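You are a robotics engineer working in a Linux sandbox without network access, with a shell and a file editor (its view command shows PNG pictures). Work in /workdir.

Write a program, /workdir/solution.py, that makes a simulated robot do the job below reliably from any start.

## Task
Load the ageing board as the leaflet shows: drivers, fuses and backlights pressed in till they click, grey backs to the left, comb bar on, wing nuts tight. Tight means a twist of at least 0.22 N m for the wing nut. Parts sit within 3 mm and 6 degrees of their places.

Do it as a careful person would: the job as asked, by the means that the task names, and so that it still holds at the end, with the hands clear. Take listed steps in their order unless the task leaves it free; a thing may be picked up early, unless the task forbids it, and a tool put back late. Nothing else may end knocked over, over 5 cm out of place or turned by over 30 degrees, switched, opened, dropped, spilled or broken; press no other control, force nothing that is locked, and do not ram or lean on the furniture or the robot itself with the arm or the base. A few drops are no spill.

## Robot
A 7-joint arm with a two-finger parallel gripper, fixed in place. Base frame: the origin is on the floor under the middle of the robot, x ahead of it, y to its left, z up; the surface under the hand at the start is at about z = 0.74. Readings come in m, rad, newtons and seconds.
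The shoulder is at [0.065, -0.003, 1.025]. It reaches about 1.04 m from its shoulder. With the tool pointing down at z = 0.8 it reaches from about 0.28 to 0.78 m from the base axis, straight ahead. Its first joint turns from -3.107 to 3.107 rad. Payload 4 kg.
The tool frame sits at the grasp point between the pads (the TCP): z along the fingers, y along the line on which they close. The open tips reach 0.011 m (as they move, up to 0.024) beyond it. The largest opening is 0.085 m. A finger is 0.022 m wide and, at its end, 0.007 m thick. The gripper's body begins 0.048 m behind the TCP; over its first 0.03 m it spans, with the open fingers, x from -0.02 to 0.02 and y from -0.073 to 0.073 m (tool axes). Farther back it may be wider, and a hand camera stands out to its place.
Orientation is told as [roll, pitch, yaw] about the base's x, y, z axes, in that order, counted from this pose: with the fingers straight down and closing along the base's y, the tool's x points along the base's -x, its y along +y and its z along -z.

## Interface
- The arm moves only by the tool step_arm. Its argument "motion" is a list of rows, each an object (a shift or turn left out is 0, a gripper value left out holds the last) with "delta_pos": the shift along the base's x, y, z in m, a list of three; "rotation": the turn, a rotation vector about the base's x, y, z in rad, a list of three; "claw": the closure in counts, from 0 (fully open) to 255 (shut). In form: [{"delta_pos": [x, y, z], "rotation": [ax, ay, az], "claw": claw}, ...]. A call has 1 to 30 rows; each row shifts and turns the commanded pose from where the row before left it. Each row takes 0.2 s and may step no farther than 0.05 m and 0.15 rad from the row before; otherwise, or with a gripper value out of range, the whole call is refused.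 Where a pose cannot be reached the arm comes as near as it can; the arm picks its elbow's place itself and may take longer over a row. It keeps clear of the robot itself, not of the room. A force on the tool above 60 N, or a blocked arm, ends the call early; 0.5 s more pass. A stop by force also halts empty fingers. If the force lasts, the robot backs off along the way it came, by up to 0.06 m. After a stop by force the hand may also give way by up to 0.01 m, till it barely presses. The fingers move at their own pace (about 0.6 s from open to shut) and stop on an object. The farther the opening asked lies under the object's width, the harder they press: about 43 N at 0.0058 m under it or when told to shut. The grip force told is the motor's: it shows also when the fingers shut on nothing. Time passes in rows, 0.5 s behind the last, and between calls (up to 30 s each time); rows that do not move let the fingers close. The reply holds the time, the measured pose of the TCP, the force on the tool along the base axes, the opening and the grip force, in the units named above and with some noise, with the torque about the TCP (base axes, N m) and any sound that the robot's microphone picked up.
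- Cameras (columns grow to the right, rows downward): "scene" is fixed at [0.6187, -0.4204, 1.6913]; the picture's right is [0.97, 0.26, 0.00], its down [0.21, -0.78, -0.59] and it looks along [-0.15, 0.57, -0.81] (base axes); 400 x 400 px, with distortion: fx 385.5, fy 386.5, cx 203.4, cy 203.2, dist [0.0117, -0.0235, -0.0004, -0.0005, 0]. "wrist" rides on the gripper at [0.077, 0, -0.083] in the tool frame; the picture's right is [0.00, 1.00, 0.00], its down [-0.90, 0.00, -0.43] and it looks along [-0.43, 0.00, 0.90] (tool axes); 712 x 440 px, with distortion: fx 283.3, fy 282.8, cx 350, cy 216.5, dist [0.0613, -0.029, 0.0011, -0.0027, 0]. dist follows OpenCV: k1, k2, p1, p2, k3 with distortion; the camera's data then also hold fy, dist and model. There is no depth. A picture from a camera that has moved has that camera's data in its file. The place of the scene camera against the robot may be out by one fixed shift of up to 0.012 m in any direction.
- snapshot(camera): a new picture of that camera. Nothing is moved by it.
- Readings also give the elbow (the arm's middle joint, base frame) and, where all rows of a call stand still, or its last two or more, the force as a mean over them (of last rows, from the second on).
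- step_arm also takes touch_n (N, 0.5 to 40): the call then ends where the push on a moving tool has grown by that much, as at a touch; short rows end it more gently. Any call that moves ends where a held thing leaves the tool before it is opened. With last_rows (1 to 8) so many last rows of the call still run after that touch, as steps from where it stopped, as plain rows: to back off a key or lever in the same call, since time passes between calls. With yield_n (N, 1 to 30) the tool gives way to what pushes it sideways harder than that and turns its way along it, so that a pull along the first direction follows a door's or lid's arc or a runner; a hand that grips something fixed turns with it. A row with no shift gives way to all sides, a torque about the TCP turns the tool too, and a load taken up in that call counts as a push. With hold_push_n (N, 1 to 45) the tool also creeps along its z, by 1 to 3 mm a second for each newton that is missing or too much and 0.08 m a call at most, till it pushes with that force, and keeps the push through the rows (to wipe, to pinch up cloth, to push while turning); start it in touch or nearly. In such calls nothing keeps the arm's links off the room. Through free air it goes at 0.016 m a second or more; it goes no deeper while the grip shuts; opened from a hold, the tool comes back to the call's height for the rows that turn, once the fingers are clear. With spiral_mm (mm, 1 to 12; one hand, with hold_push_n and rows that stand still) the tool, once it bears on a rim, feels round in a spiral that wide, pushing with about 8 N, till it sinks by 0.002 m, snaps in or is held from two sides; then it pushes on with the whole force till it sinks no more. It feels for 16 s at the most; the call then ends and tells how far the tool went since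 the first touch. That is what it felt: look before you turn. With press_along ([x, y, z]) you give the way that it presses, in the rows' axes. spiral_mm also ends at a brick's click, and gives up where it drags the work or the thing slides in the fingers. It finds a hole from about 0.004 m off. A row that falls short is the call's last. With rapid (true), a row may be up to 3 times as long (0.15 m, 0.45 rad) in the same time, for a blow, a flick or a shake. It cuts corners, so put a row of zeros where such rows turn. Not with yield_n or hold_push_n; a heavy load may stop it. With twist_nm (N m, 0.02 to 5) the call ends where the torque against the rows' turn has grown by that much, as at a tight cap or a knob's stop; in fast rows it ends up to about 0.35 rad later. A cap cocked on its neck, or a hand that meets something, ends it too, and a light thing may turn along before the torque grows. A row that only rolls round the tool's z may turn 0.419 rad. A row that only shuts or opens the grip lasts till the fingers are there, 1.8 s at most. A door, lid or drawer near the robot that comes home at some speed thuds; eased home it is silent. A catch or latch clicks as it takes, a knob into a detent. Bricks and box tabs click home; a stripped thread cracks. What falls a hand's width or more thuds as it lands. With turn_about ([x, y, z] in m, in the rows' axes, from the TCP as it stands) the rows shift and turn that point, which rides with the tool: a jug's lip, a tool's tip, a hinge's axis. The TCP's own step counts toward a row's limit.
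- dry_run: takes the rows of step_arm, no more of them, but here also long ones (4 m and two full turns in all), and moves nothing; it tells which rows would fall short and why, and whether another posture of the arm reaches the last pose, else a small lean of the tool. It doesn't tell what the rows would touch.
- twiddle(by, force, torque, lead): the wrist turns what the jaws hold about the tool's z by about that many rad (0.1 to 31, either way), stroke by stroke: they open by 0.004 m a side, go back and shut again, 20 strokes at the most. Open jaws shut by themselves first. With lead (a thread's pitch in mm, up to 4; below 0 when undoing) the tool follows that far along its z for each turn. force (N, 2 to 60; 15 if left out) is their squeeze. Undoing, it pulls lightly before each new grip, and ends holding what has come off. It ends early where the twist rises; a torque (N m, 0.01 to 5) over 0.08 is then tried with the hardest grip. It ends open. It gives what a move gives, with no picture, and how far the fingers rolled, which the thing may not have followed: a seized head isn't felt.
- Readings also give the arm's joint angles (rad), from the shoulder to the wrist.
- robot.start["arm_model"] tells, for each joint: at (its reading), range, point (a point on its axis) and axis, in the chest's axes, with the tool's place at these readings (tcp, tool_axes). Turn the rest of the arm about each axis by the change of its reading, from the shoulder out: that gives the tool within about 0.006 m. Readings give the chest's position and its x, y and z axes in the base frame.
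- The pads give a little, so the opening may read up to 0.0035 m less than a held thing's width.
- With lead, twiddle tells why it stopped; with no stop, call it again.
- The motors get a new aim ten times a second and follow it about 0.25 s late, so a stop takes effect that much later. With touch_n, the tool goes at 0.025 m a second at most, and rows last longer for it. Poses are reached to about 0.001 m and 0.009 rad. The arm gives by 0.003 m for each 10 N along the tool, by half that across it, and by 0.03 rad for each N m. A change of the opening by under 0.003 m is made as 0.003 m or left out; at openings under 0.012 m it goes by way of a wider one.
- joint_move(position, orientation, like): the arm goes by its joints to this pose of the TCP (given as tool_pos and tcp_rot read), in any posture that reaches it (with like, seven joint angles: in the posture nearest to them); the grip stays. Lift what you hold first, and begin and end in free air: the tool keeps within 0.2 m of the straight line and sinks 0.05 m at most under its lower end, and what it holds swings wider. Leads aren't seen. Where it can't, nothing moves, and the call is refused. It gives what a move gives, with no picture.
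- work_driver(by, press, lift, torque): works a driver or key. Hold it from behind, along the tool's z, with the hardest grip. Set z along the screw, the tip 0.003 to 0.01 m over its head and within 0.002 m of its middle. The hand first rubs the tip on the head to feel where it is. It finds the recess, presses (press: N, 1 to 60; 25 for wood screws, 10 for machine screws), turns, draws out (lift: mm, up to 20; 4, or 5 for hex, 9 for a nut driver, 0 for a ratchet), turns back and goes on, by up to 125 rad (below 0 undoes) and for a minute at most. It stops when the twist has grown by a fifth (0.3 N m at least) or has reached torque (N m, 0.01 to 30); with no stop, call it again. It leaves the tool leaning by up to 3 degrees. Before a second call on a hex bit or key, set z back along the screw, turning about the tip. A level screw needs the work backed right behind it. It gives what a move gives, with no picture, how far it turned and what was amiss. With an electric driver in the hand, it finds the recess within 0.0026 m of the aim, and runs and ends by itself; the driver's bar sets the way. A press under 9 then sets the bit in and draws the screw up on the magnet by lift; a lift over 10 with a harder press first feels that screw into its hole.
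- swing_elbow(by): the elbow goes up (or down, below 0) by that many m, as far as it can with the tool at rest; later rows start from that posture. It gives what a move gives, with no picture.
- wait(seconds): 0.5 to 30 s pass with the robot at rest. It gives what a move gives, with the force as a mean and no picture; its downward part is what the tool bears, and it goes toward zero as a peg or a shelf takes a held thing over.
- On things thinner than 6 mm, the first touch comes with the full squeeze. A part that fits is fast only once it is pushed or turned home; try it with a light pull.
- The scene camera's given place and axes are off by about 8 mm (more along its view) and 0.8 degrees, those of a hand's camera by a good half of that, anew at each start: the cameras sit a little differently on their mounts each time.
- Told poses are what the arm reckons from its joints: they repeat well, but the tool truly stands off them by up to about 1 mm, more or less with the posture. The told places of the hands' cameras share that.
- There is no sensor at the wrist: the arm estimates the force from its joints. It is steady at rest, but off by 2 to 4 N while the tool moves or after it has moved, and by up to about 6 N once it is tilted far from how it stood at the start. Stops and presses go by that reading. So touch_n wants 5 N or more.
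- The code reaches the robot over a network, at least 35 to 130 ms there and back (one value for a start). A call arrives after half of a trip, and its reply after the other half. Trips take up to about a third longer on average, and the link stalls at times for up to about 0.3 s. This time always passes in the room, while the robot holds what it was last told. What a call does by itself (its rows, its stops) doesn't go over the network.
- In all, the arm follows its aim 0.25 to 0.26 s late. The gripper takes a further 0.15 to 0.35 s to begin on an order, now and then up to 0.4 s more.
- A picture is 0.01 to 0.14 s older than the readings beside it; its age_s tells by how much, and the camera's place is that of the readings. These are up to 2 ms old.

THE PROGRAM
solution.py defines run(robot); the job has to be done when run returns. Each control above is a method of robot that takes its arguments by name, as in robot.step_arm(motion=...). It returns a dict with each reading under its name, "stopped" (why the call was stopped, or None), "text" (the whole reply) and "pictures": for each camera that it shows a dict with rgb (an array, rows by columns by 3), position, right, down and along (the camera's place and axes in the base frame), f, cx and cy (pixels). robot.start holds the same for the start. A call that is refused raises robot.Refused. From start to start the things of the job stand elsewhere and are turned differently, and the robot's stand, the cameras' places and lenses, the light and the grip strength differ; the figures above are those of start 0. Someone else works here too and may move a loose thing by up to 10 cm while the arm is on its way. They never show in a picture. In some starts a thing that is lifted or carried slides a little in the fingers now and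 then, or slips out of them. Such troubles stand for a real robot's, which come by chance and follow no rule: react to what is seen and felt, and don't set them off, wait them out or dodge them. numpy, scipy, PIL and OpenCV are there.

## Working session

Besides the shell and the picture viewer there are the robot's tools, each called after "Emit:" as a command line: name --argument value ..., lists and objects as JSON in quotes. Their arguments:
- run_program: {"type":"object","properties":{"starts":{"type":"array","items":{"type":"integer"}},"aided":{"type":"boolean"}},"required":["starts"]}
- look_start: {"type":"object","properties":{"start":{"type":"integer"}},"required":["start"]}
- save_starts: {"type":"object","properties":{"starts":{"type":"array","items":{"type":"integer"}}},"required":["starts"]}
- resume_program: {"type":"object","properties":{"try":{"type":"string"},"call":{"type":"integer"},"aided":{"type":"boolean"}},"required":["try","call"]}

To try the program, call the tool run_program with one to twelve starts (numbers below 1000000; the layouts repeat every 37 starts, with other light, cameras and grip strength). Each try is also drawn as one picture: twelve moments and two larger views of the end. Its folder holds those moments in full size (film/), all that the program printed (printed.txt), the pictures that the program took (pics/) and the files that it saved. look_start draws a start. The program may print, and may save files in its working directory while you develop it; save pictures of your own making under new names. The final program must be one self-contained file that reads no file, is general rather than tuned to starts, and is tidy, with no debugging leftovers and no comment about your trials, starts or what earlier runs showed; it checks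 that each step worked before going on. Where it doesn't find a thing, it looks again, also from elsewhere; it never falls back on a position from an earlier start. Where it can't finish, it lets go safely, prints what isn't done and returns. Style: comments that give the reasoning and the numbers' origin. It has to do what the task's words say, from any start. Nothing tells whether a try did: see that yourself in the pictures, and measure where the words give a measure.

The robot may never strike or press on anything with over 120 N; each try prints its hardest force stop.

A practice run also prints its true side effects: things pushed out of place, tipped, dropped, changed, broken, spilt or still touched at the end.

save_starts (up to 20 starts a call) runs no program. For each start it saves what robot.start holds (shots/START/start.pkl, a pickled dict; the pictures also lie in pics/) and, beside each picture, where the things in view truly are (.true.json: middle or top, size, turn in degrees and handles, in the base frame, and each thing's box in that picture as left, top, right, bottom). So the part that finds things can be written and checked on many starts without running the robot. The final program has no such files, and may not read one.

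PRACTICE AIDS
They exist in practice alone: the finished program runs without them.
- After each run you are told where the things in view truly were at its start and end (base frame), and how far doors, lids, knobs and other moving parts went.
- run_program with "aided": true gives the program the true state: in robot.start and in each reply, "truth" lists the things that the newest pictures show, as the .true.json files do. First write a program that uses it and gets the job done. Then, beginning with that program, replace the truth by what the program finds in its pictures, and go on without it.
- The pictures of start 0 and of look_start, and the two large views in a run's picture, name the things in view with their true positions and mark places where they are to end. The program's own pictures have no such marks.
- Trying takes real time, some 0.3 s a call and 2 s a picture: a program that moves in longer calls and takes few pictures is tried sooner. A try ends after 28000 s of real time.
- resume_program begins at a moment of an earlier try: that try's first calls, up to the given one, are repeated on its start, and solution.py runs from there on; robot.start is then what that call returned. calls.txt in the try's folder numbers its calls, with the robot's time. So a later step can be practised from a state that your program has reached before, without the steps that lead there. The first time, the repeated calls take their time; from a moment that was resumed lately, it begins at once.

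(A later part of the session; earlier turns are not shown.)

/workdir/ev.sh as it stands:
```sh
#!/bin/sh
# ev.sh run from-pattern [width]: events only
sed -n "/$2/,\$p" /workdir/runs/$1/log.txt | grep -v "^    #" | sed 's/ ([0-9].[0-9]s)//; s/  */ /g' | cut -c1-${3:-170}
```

```bash
cd /workdir && ./ev.sh 039_start163 "== right wing nut" 200 | head -60; cat src/60_plan.py
```

```text
== right wing nut
 plan wing nut w=38/48 d=2.6 yaw 24 lean -20 roll -0 -> stage yaw -92 lean 42 at [560. 45. 746.] tilt 28
 drag ('[660. 76.7 773.4] [-105. 0. -180.]', array([-116., 31., 0.]))
 examine for white wing nut at [509. 117. 752.]
 match #783 white wing nut g=12 n=0 score -0.38 [498.7 110.7 748. ] [-72. -71.4 -66. ] 
 match #783 white wing nut g=154 n=0 score 0.69 [574.1 121.7 745.5] [-89. 16.2 86.9] 
 match #783 white wing nut g=154 n=0 score 0.17 [383.7 203.9 755.8] [ 93.9 -71.2 37.5] 
 match #783 white wing nut g=54 n=25 score 0.73 [574.5 121.4 747. ] [-89.4 17.6 89.7] 
 match #783 white wing nut g=154 n=0 score 0.73 [574.5 121.4 747. ] [-89.4 17.7 89.6] 
 ENTER white wing nut [574.5 121.4 747. ] [-89.4 17.7 89.6]
 plan wing nut w=37/47 d=3.3 yaw -12 lean -0 roll 0 -> stage yaw -13 lean -0 at [510. 120. 752.] tilt 90
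 refit #798 wing nut share 0.79 moved [0. 0.1 0.1] rot [-0. -0. 0.2] 
 in_hand #806 foot d(tool)=[ 0.1 -0.2 0.2] rot [ 0. 0.1 -0.1] share 0.99/0.99 
 sink True d=[ 0.1 0.4 -4.7]
 push 2 F=[-0.51 0.91 1.86] 
 examine for white wing nut at [500. 120. 752.]
 match #813 white wing nut g=12 n=0 score 0.86 [511.2 120.9 746.9] [ 91.1 -16.9 -89. ] 
 ENTER white wing nut [511.2 120.9 746.9] [ 91.1 -16.9 -89. ]
 plan wing nut w=37/47 d=3.7 yaw -12 lean -0 roll 0 -> stage yaw -12 lean -0 at [510. 120. 752.] tilt 89
 refit #819 wing nut share 0.73 moved [0. 0.2 0. ] rot [ 0. -0. 0.2] 
 in_hand #827 foot d(tool)=[-0.3 -0.3 -0.2] rot [ 0.1 0.1 -0.2] share 0.98/0.98 
 sink True d=[-0. 0.3 -4.4]
 push 2 F=[0.8 1.24 2.86] 
 examine for white wing nut at [500. 120. 752.]
 match #834 white wing nut g=12 n=0 score 0.86 [511.4 121.2 747. ] [ 92.4 -17. -89.6] 
 ENTER white wing nut [511.4 121.2 747. ] [ 92.4 -17. -89.6]
 plan wing nut w=37/47 d=3.5 yaw -11 lean -0 roll 0 -> stage yaw -11 lean -0 at [510. 120. 752.] tilt 90
 refit #840 wing nut share 0.78 moved [-0.2 -0.1 0. ] rot [ 0. -0. 0.1] 
 in_hand #848 foot d(tool)=[ 0. 0.3 -0. ] rot [ 0.1 0.2 -0.1] share 0.96/0.96 
 sink True d=[ 0.3 -0.1 -4.7]
 examine for white wing nut at [500. 120. 752.]
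 match #854 white wing nut g=12 n=0 score 0.85 [510.8 120.7 747.1] [ 91.9 -17. -89.1] 
 ENTER white wing nut [510.8 120.7 747.1] [ 91.9 -17. -89.1]
 plan wing nut w=37/47 d=3.8 yaw -12 lean -0 roll -0 -> stage yaw -12 lean -0 at [510. 120. 752.] tilt 89
 refit #860 wing nut share 0.88 moved [ 0. -0. 0.] rot [ 0. -0. 0.2] 
 in_hand #868 foot d(tool)=[ 0.4 -0.2 0.2] rot [ 0.1 0.5 -0.3] share 0.94/0.94 
 sink True d=[-0. 0. -4.9]
 push 2 F=[-0.06 0.29 2. ] 
 examine for white wing nut at [500. 120. 752.]
 match #875 white wing nut g=12 n=0 score 0.86 [511.2 121.1 746.9] [-85.9 16.7 89.7] 
 ENTER white wing nut [511.2 121.1 746.9] [-85.9 16.7 89.7]
 plan wing nut w=37/47 d=3.6 yaw -10 lean -0 roll -0 -> stage yaw -10 lean -0 at [510. 121. 752.] tilt 90
 refit #881 wing nut share 0.79 moved [0. 0.1 0.1] rot [ 0. -0. 0.2] 
 in_hand #889 foot d(tool)=[-0. -0.3 0.1] rot [ 0.1 -0.1 -0. ] share 0.96/0.96 
 sink True d=[ 0.5 0.3 -4.5]
 push 2 F=[0.04 0.77 2.27] 
 examine for white wing nut at [500. 120. 752.]
 match #896 white wing nut g=12 n=0 score 0.86 [510.7 120.8 747.2] [-86. 16.9 89.3] 
 ENTER white wing nut [510.7 120.8 747.2] [-86. 16.9 89.3]
 plan wing nut w=37/47 d=3.9 yaw -10 lean -0 roll -0 -> stage yaw -10 lean -0 at [510. 121. 752.] tilt 89
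 refit #902 wing nut share 0.85 moved [ 0.1 -0. 0. ] rot [ 0. -0. 0.1] 
 in_hand #910 foot d(tool)=[ 0.2 -0. 0.2] rot [ 0.1 0. -0.1] share 0.94/0.94 
 sink True d=[-0. 0.1 -4.4]
 push 2 F=[-0.52 0.7 2.43] 
 examine for white wing nut at [500. 120. 752.]
 match #917 white wing nut g=12 n=0 score 0.86 [510.9 121.3 746.8] [-85.3 16.9 89.6] 
 ENTER white wing nut [510.9 121.3 746.8] [-85.3 16.9 89.6]
 plan wing nut w=37/47 d=3.5 yaw -9 lean -0 roll -0 -> stage yaw -9 lean -0 at [510. 121. 752.] tilt 90
 refit #923 wing nut share 0.77 moved [-0.3 0.1 0.1] rot [ 0. -0. 0.2] 
 in_hand #931 foot d(tool)=[0.2 0.1 0.2] rot [ 0.1 -0.1 -0.1] share 0.96/0.96 


# ---------------------------------------------------------------- ways and grasps

HOVER = 0.035       # the hand takes its last picture this far over a grasp


class Mover:
    """Takes the hand, and what it holds, from pose to pose without touching anything."""

    def __init__(self, arm, bench):
        self.arm, self.bench = arm, bench

    def possible(self, pose, hand, obstacles, strain=0.6):
        """Whether the arm reaches the pose without much strain, and it and `hand` are clear there."""
        kinematics = self.arm.kinematics
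        return (kinematics.strain(pose.p, pose.R) < strain
                and not (hand.at(pose) + kinematics.forearm(pose)).meets(obstacles))

    def accessible(self, pose, hand, obstacles):
        """Whether the pose is possible, and the arm is also long enough to come down to it over the tallest part."""
        return self.possible(pose, hand, obstacles) and self.possible(pose.raised(0.1), hand, obstacles, 1.5)

    def ways(self, start, goal, hand, floor, strain=2.5):
        """Sweeps from over the start to over the goal that go no higher than they must, nor lower than
        `floor` over the table. They keep 12 mm from all that is known, and from a layer of 22 mm on the
        table, where someone may have put something. Nothing overhangs, so higher is always clear too."""
        obstacles = (self.bench.obstacles(margin=0) + self.bench.layer(22)).grown(12 * MM)
        start, goal = (p.raised(max(0, self.bench.table + floor - p.p[2])) for p in (start, goal))
        for bulge in (0, -0.08, 0.08, -0.16, 0.16):
            poses = sweep(start, goal, bulge)
            lifts = [bisect.bisect(range(40), False, key=lambda cm: not hand.at(p.raised(cm / 100)).meets(obstacles))
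                     if hand.at(p).meets(obstacles) else 0 for p in poses]
            # The arm lags by over a row and cuts corners, so it rises three poses early and sinks as late.
            poses = [p.raised(cm / 100) for p, cm in zip(poses, maximum_filter1d(lifts, 7))]
            if not strain or all(self.possible(p, hand, obstacles, strain) for p in poses[::-2]):
                yield poses

    def best_way(self, start, goal, hand, load, **options):
        """The first way there is, or, with a part in the hand, the one on which a fall does least harm:
        the further it falls the further it bounces, in among the fixtures or over the table's edge."""
        def harm(way):
            points = np.array([pose(load.p[0]) for pose in way])
            fall, among = points[:, 2] - self.bench.table, self.bench.height_under(points) > self.bench.table
            return (fall + 0.1 * among + 10 * np.maximum(0.04 + 0.6 * fall - self.bench.inland(points), 0)).sum()

        for floor in (0, 0.15, 0.3):
            ways = self.ways(start, goal, hand, floor, **options)
            if way := min(ways, key=harm, default=None) if len(load.p) else next(ways, None):
                return way
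        return None

    def unwind(self):
        """Goes by the joints into an easy posture, high over everything. With the hand leaning
        50 degrees out there the wrist is nearly straight, so it can flip back without a wide swing."""
        arm, out = self.arm, level(self.arm.aim.p)
        with contextlib.suppress(Trouble):      # a twisted arm may not get all the way
            arm.move(arm.aim.raised(max(0, self.bench.table + 0.35 - arm.aim.p[2])))
        pose = Pose(0.7 * out + UP * (self.bench.table + 0.42), hand_axes(out, 50 * DEG))
        arm.joint_move(pose, arm.joints)
        arm.joint_move(pose, arm.kinematics.angles(pose.p, pose.R))

    def go(self, goal, opening=None, load=Boxes.around()):
        arm = self.arm
        arm.raise_elbow()
        if arm.twisted:
            self.unwind()
        hand = hand_boxes(arm.width) + hand_boxes(opening or arm.width) + load
        # If there is no direct way, the hand goes by way of an easy pose half way round. On the way
        # there the strain only gets less.
        out = level(level(arm.aim.p) + level(goal.p))
        easy = Pose(0.5 * out + UP * (self.bench.table + 0.12), hand_axes(out))
        ways = [self.best_way(arm.aim, goal, hand, load)]
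        if ways[0] is None:
            ways = [self.best_way(arm.aim, easy, hand, load, strain=None), self.best_way(easy, goal, hand, load)]
        if None in ways:
            raise Trouble("there is no clear way for the hand")
        for way in ways:
            if way[0].p[2] > arm.aim.p[2] + MM:
                arm.move(way[0])
            for leg in np.array_split(np.arange(1, len(way)), (len(way) + 10) // 12):
                arm.move(*(way[k] for k in leg), opening=opening)
                arm.raise_elbow()
        if arm.aim.p[2] > goal.p[2] + 2 * MM:
            arm.move(goal, step=0.03)

    def rise(self):
        """Draws the fingers up from where they are, by more than the deepest holder's 25 mm."""
        self.arm.move(backed(self.arm.aim, HOVER), step=0.013)

    def tip_poses(self, place, part=None):
        """The poses, the easiest first, with the shut finger tips on a place (a pose) of the part."""
        obstacles = self.bench.obstacles(part)
        for lean, yaws in ((0, (0, 90, 180, 270)), *((lean, range(15, 360, 30)) for lean in (0, 25, -25, 45))):
            tools = [tips_at(hand_axes(heading(bearing(place.y) + yaw * DEG), lean * DEG), place.p) for yaw in yaws]
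            for tool in sorted(tools, key=lambda t: self.arm.kinematics.strain(t.p, t.R)):
                if self.accessible(tool.raised(2 * MM), hand_boxes(MM), obstacles):
                    yield tool

    def lower_tips(self, tool, scope):
        """Lowers the shut finger tips from `scope` above the pose to `scope` below it. Returns how far
        above it they met something."""
        self.go(tool.raised(scope + 0.01), MM)
        return self.arm.lower(tool.p[2] - scope, 7) - scope

    def touch(self, place, scope, part=None):
        for tool in self.tip_poses(place, part):
            return self.lower_tips(tool, scope)
        raise Trouble("there is no room for the finger tips")


# hand: the tool's pose in the part's frame. axis: the part's direction that closing turns square to
# the pads. opening: of the fingers before and after the grip. depth: how far inside its rim the
# worse pad bears on the part.
Grasp = namedtuple("Grasp", "cost hand axis width opening depth")
SHAKY = 20                              # the cost of a grasp that fails as often as not
LEANS = np.arange(-40, 66, 5) * DEG     # with more the camera (below 0) or the wrist would touch the table
SHIFTS = [(aside, up) for aside in (0, -4, 4, -8, 8, -12, 12) for up in (0, 2.5, 5)] + [(0, 8), (-6, 8), (6, 8)]


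def closing_lines(kind, pose, axis):
    """The lines to close along for a grip, each with the part's direction that ends up on it, and
    how far the part is askew then. A slight tilt is ignored. A part with thin edges that has
    rolled over onto one of them is also taken with level fingers, and friction holds it askew."""
    for own in np.unique(np.round([s * twin.R @ axis for twin in kind.twins for s in (1, -1)], 6) + 0.0, axis=0):
        y = pose.R @ own
        if abs(y[2]) < np.sin(50 * DEG):
            yield y if abs(y[2]) > 0.08 else level(y), own, 0
        if axis is EX and kind in (NUT, CARD) and 0.08 < abs(y[2]) < 0.5:
            yield level(y), level(y) @ pose.R, y[2]


def pad_depth(kind, faces, hand, width):
    """How far inside its rim the worse pad bears on its face of the part. It is 0 if that is
    under 1.5 mm, where a pad rides over the edge, or if more of the hand touches the part."""
    seen, boxes = hand.inv(), hand_boxes(width)
    depth = min(np.minimum(11 * MM - np.abs(x), tip_reach(width) - z).max(initial=0)
                for x, _, z in (seen(face).T for face in faces))
    part = kind.boxes.at(seen)
    bad = (depth < 1.5 * MM or boxes[FINGERS].grown(-0.7 * MM * EY).meets(part)
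           or boxes[BEHIND].meets(part.grown(2 * MM)))
    return 0 if bad else depth


def grasps_of(kind, pose, floor, grips, shifts):
    """The grasps of a part that lies in this pose on a top at the height `floor`: each grip at
    each lean, and shifted aside and upwards by each pair of `shifts` (mm)."""
    for rank, (axis, thickness, point, bite) in enumerate(grips):
        centre = pose(point)
        bite = min(bite, centre[2] - floor - 0.6 * MM)
        for y, square, skew in closing_lines(kind, pose, axis):
            width = np.ptp(kind.corners @ square) if skew else thickness
            across = (kind.shell - point) @ square
            faces = [kind.shell[np.abs(across - side * width / 2) < 0.7 * MM] for side in (1, -1)]
            for lean in LEANS:
                R = hand_axes(np.cross(y, -UP), lean)
                R = turn(turn_onto(R[:, 1], y)) @ R
                # A leaning pad (22 mm wide) holds with its lower corner, which goes `bite` deep.
                sin = abs(np.sin(lean))
                x = max(0, 11 * MM - bite * sin) * min(1, 2 * sin)
                reach = (bite - (11 * MM - x) * sin) / np.cos(lean)
                tool = pose_with(R, [-np.sign(lean) * x, 0, tip_reach(width) - reach], centre)
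                ways = np.array([level(np.cross(y, UP)), rising(tool)]) * MM
                for aside, up in shifts:
                    hand = pose.inv() @ tool.shifted([aside, up] @ ways)
                    depth = pad_depth(kind, faces, hand, width)
                    if depth:
                        cost = 0.8 * min(rank, 2) + 4 * skew ** 2 + (3.5 * MM / depth) ** 2 + 0.08 * (abs(aside) + up)
                        # A nut on its side rolls on its hub, and a wing dives under a pad that is not well past it.
                        cost += SHAKY * (kind is NUT and abs(pose.z[2]) < 0.35 and depth < (3.1 if skew else 4.5) * MM)
                        yield Grasp(cost, hand, square, width, max(width + 5.5 * MM, 14 * MM), depth)


@functools.cache
def resting_grasps(kind, way):
    return list(grasps_of(kind, kind.resting(kind.lies[way], np.zeros(3)), 0, kind.grips, SHIFTS[:15]))


class Planner:
    """Finds how to take a part and where to put it, so that it gets to its slot in the end.

    The fingers close along a level line, and the hand leans about that line. A part that lies
    on its side is taken with a lean one way and stood up with a lean the other way. If that
    cannot be done in one go, the part is first put on a free spot or in an empty holder.
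    """

    REGRASP = 1.5       # the cost of one more grasp; a hand that leans by 70 degrees costs as much
    DETOUR = 2          # the cost of carrying the part a metre further

    def __init__(self, mover, part, home, without=()):
        self.mover, self.bench, self.part, self.kind, self.home = mover, mover.bench, part, part.kind, home
        self.obstacles = self.bench.obstacles(part, *without)

    def spots(self):
        return self.bench.free_spots(self.part, self.home.p)

    def works(self, grasp, pose):
        """Whether the hand can be in this grasp of the part at this pose, and can rise from there."""
        tool, hand = pose @ grasp.hand, hand_boxes(grasp.opening) + hand_boxes(grasp.width)
        return (self.mover.possible(tool, hand, self.obstacles)
                and not hand.at(backed(tool, 0.015)).meets(self.obstacles)
                and self.mover.possible(backed(tool, 0.035).raised(0.065), hand, self.obstacles, 1.5))

    def efforts(self, grasps, poses):
        """For each pose of the part and each grasp a quick figure that is least with the fingers down
        and the arm at ease; infinite if it is out of the question."""
        axes, points = np.array([g.hand.R for g in grasps]), np.array([g.hand.p for g in grasps])
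        corners = np.array([g.hand(hand_boxes(g.opening)[LOWEST].corners().reshape(-1, 3)) for g in grasps])
        efforts = np.full((len(poses), len(grasps)), np.inf)
        for row, pose in zip(efforts, poses):
            x, y, z = (pose.R[2] @ axes).T
            lean = np.arctan2(x, -z)
            k = np.flatnonzero((np.abs(y) < 0.77) & (np.abs(lean - LEANS.mean()) < 58 * DEG))
            k = k[(corners[k] @ pose.R[2]).min(1) + pose.p[2] > self.bench.table]
            if len(k):
                strain = self.mover.arm.kinematics.strain(pose(points[k]), pose.R @ axes[k])
                row[k] = np.where(strain < 0.6, lean[k] ** 2 + 8 * y[k] ** 2 + 2 * strain, np.inf)
        return efforts

    def stages(self):
        """Where the part can be put in between: the pose it then rests in, the number of that way
        of lying, and the poses to let it go in, each with a cost."""
        kind = self.kind
        for spot, (way, rest) in itertools.product(self.spots, enumerate(kind.rests)):
            upright = rest[2, 2] > 0.99
            if kind is NUT and abs(rest[2, 2]) < 0.1:       # on its side it would roll
                continue
            # A nut tips over only at 44 degrees, so it falls onto its foot from 28.
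            tilts = {0: 0} if kind is not NUT else {0: 0, 15: 0.2, 28: 0.6} if upright else {0: 1}
            tilts.update({-tilt: cost for tilt, cost in tilts.items()})
            for yaw in range(0, 360 // len(kind.twins) if upright else 360, 30):
                R = turn(UP * (bearing(spot) + yaw * DEG)) @ rest
                # Where the finger tips stand out under the part, it may fall the last 3 mm.
                yield kind.resting(R, spot), way, [(kind.resting(R @ turn(EX * tilt * DEG), spot + 3 * MM * UP), cost)
                                                   for tilt, cost in tilts.items()]
        for pose in self.bench.empty_holders(self.part):
            yield pose, len(kind.lies) - 1, [(pose, 0.5)]

    def search(self, own, stages):
        """The cheapest way home by the stages: its cost, its first grasp and the pose that this leads to.
        The costs are the quick figures; only the grasps of the way that looks best are tested in full."""
        kind, home = self.kind, len(stages) + 1
        sets = [own] + [resting_grasps(kind, way) for way in range(len(kind.lies) * bool(stages))]
        grasps, owner = sum(sets, []), np.repeat(np.arange(len(sets)), [len(s) for s in sets])
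        starts = [self.part.pose] + [rest for rest, _, _ in stages]
        take = self.efforts(grasps, starts) + [g.cost for g in grasps]
        take[owner != np.array([[0]] + [[way + 1] for _, way, _ in stages])] = np.inf
        # Each end is a pose to take the part to, the number of the start that follows, and a cost.
        ends = [(self.home @ twin, home, 0) for twin in kind.twins]
        ends += [(pose @ twin, k + 1, cost + self.REGRASP) for k, (_, _, releases) in enumerate(stages)
                 for pose, cost in releases for twin in kind.twins]
        # As a last resort a part that is propped up goes to a free spot as it is, and lies down there.
        if stages and not self.bench.laid_flat(kind, starts[0]) and not self.part.seated:
            ends += [(kind.resting(turn(UP * yaw * DEG) @ starts[0].R, spot).raised(4 * MM), home, 15)
                     for spot in self.spots for yaw in range(0, 360, 60)]
        poses, following, costs = zip(*ends)
        detours = [span(pose.p - starts[0].p) + span(pose.p - self.home.p) - span(starts[0].p - self.home.p)
                   for pose in poses]
        leave = self.efforts(grasps, poses) + (costs + self.DETOUR * np.array(detours))[:, None]
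        # A part that is held less than 5 mm deep turns between the pads when it is pressed in.
        leave[:len(kind.twins)] += [np.inf if -g.hand.z[2] < np.cos(kind.slant)
                                    else 6 * (kind.clicks and g.depth < 5 * MM) for g in grasps]
        works = functools.cache(lambda g, pose: self.works(grasps[g], pose))
        while True:
            value = np.append(np.full(home, np.inf), 0)
            for _ in range(4 if stages else 1):
                onward = leave + value[list(following), None]
                value[:home] = (take + onward.min(0)).min(1)
            if value[0] == np.inf:
                return np.inf, None, None
            start, steps = 0, []
            while start != home and len(steps) < 4:
                best = (take[start] + onward.min(0)).argmin()
                end = onward[:, best].argmin()
                # Each grasp between these two poses that is found wanting is struck out.
                for g in np.argsort(take[start] + leave[end]):
                    if np.isinf(take[start, g] + leave[end, g]):
                        break
                    if not works(g, starts[start]):
                        take[start, g] = np.inf
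                    elif not works(g, poses[end]):
                        leave[end, g] = np.inf
                    else:
                        break
                steps.append(np.isfinite(take[start, best] + leave[end, best]) and (grasps[best], poses[end]))
                start = following[end]
            if all(steps):
                return value[0], *steps[0]

    def plan(self, chance):
        """The next grasp and the pose to take the part to, or None. The search widens till it finds
        a cheap way. `chance` (0 or more) shuffles the grasps' order by that much, so that a grasp
        that has failed is not tried for ever."""
        kind, pose, floor = self.kind, self.part.pose, self.bench.under(self.part.middle)[2]
        for grips, shifts, staged, cheap in ((kind.grips, SHIFTS[:2], False, 2.5), (kind.grips, SHIFTS, True, 9),
                                             (kind.grips + kind.spare_grips, SHIFTS, True, np.inf)):
            own = [grasp._replace(cost=grasp.cost + chance * np.random.random())
                   for grasp in grasps_of(kind, pose, floor, grips, shifts) if self.works(grasp, pose)]
            cost, grasp, end = self.search(own, list(self.stages()) if staged else []) if own else (np.inf,) * 3
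            if cost < cheap:
                wide = grasp._replace(opening=max(grasp.opening, grasp.width + 10 * MM))
                return wide if self.works(wide, pose) and self.works(wide, end) else grasp, end
        return None

    def blocker(self):
        """A tube that stands in the way of every plan, or None. Far out the hand has to lean, and
        cannot get at a part behind the tubes."""
        tubes = [p for p in self.bench.parts if p.kind is TUBE and p is not self.part and p.pose and not p.fitted]
        tubes.sort(key=lambda tube: span(tube.middle - self.part.middle))
        for some in [[tube] for tube in tubes] + [tubes] * (len(tubes) > 1):
            if Planner(self.mover, self.part, self.home, some).plan(0):
                return some[0]
        return None

    # Where a part cannot be gripped, it is pushed with the shut finger tips. Such a push is given as the
    # tool's pose at its start and a shift.

    def openness(self, point):
        """The share of the directions in which the fingers could close on the part at the point."""
        width = min(2 * self.kind.radius, 0.04) + 6 * MM
        hand, near = hand_boxes(width), self.obstacles.near(point, 0.3)

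        def clear(yaw, lean):
            tips = point + UP * (1.5 * MM + 11 * MM * np.sin(lean))
            tool = pose_with(hand_axes(heading(yaw), lean), UP * tip_reach(width), tips)
            return self.mover.possible(tool, hand, near)

        return np.mean([any(clear((yaw + back) * DEG, lean * DEG) for lean in (0, 25, 45) for back in (0, 180))
                        for yaw in range(0, 180, 20)])

    def escapes(self):
        """Level shifts, the best first, that take the part to where the hand has more room, or at least
        towards the open table; but not back to where it has been pushed from."""
        kind, bench, middle = self.kind, self.bench, self.part.middle
        solid = (bench.known(self.part) + bench.tops()).near(middle, kind.radius + 0.15).grown(-1.5 * MM)
        points, shifts = self.part.pose(kind.shell[::12]), {}
        brink = min(bench.inland(points).min(), 0.05)       # it comes no nearer to the table's edge than this
        for way in map(heading, np.arange(0, 360, 15) * DEG):
            # It slides till more of it runs into something; a little further, that may turn it aside.
            free = next((d for d in np.arange(0, 0.12, 3 * MM)
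                         if solid.holds(points + d * way).sum() > solid.holds(points).sum() + 2), 0.12)
            for distance in {min(free + 0.01, limit) for limit in (0.02, 0.04, 0.07, 0.12)}:
                end = bench.under(middle + min(distance, free) * way)
                if free > 4 * MM and bench.inland(points + distance * way).min() > brink:
                    shifts[self.openness(end) - 2 * min((span(end - spot) for spot in self.spots), default=0)
                           - 0.3 * self.part.pushes_near(end) + 0.05 * np.random.random()] = distance * way
        return [shifts[worth] for worth in sorted(shifts, reverse=True)]

    def pushers(self, way, point):
        """Tool axes, the most upright first, for a push along `way` from near the point. A flat side of
        the tips faces the part. The hand may lean any way, but over the part by 50 degrees at most, or
        it would jam it."""
        tilts = [heading(side * DEG) * lean * DEG for lean in range(12, 61, 12) for side in range(0, 360, 15)]
        upright = [hand_axes(heading(bearing(way) + yaw * DEG)) for yaw in (0, 90, 180, 270)]
        axes = upright + [turn(tilt) @ R for tilt in tilts for R in upright]
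        tools = [tips_at(R, point) for R in axes if R[:, 2] @ way > np.tan(50 * DEG) * R[2, 2]]
        strains = self.mover.arm.kinematics.strain(np.array([t.p for t in tools]), np.array([t.R for t in tools]))
        near = self.obstacles.near(point, 0.4)
        return [t.R for t, strain in zip(tools, strains) if strain < 0.6 and not hand_boxes(MM).at(t).meets(near)]

    def shove(self):
        """A level push that takes the part clear, or None. One through its middle turns it least."""
        kind, pose, middle, hand = self.kind, self.part.pose, self.part.middle, hand_boxes(MM)
        if self.part.seated or kind is TUBE and pose.tilt < 15 * DEG:
            return None
        body, corners = kind.boxes.at(pose).grown(2 * MM), pose(kind.corners)
        heights = [z for z in corners[:, 2].min() + mm(1, 5, 12, 26) if z < corners[:, 2].max() - 1.5 * MM]
        tries = [(k + 6 * abs(aside), shift, aside) for k, shift in enumerate(self.escapes()) for aside in (0, 1, -1)]
        for _, shift, aside in sorted(tries, key=lambda t: t[0]) if heights else ():
            way = unit(shift)
            tips = middle * [1, 1, 0] + 0.4 * aside * kind.radius * np.cross(UP, way)
            behind = tips + way * (((corners - middle) @ way).min() - 8 * MM) + UP * (heights[-1] + 2 * MM)
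            for R, z in itertools.product(self.pushers(way, behind)[:40], heights):
                tool = tips_at(R, tips + UP * z)
                back = bisect.bisect(range(250), False,
                                     key=lambda n: not hand.at(tool.shifted(-n * MM * way)).meets(body))
                tool = tool.shifted(-back * MM * way)
                if back and all(self.mover.accessible(tool.shifted(some).raised(2 * MM), hand, self.obstacles)
                                for some in np.linspace(0, shift, 10)):
                    return tool, shift
        return None
```

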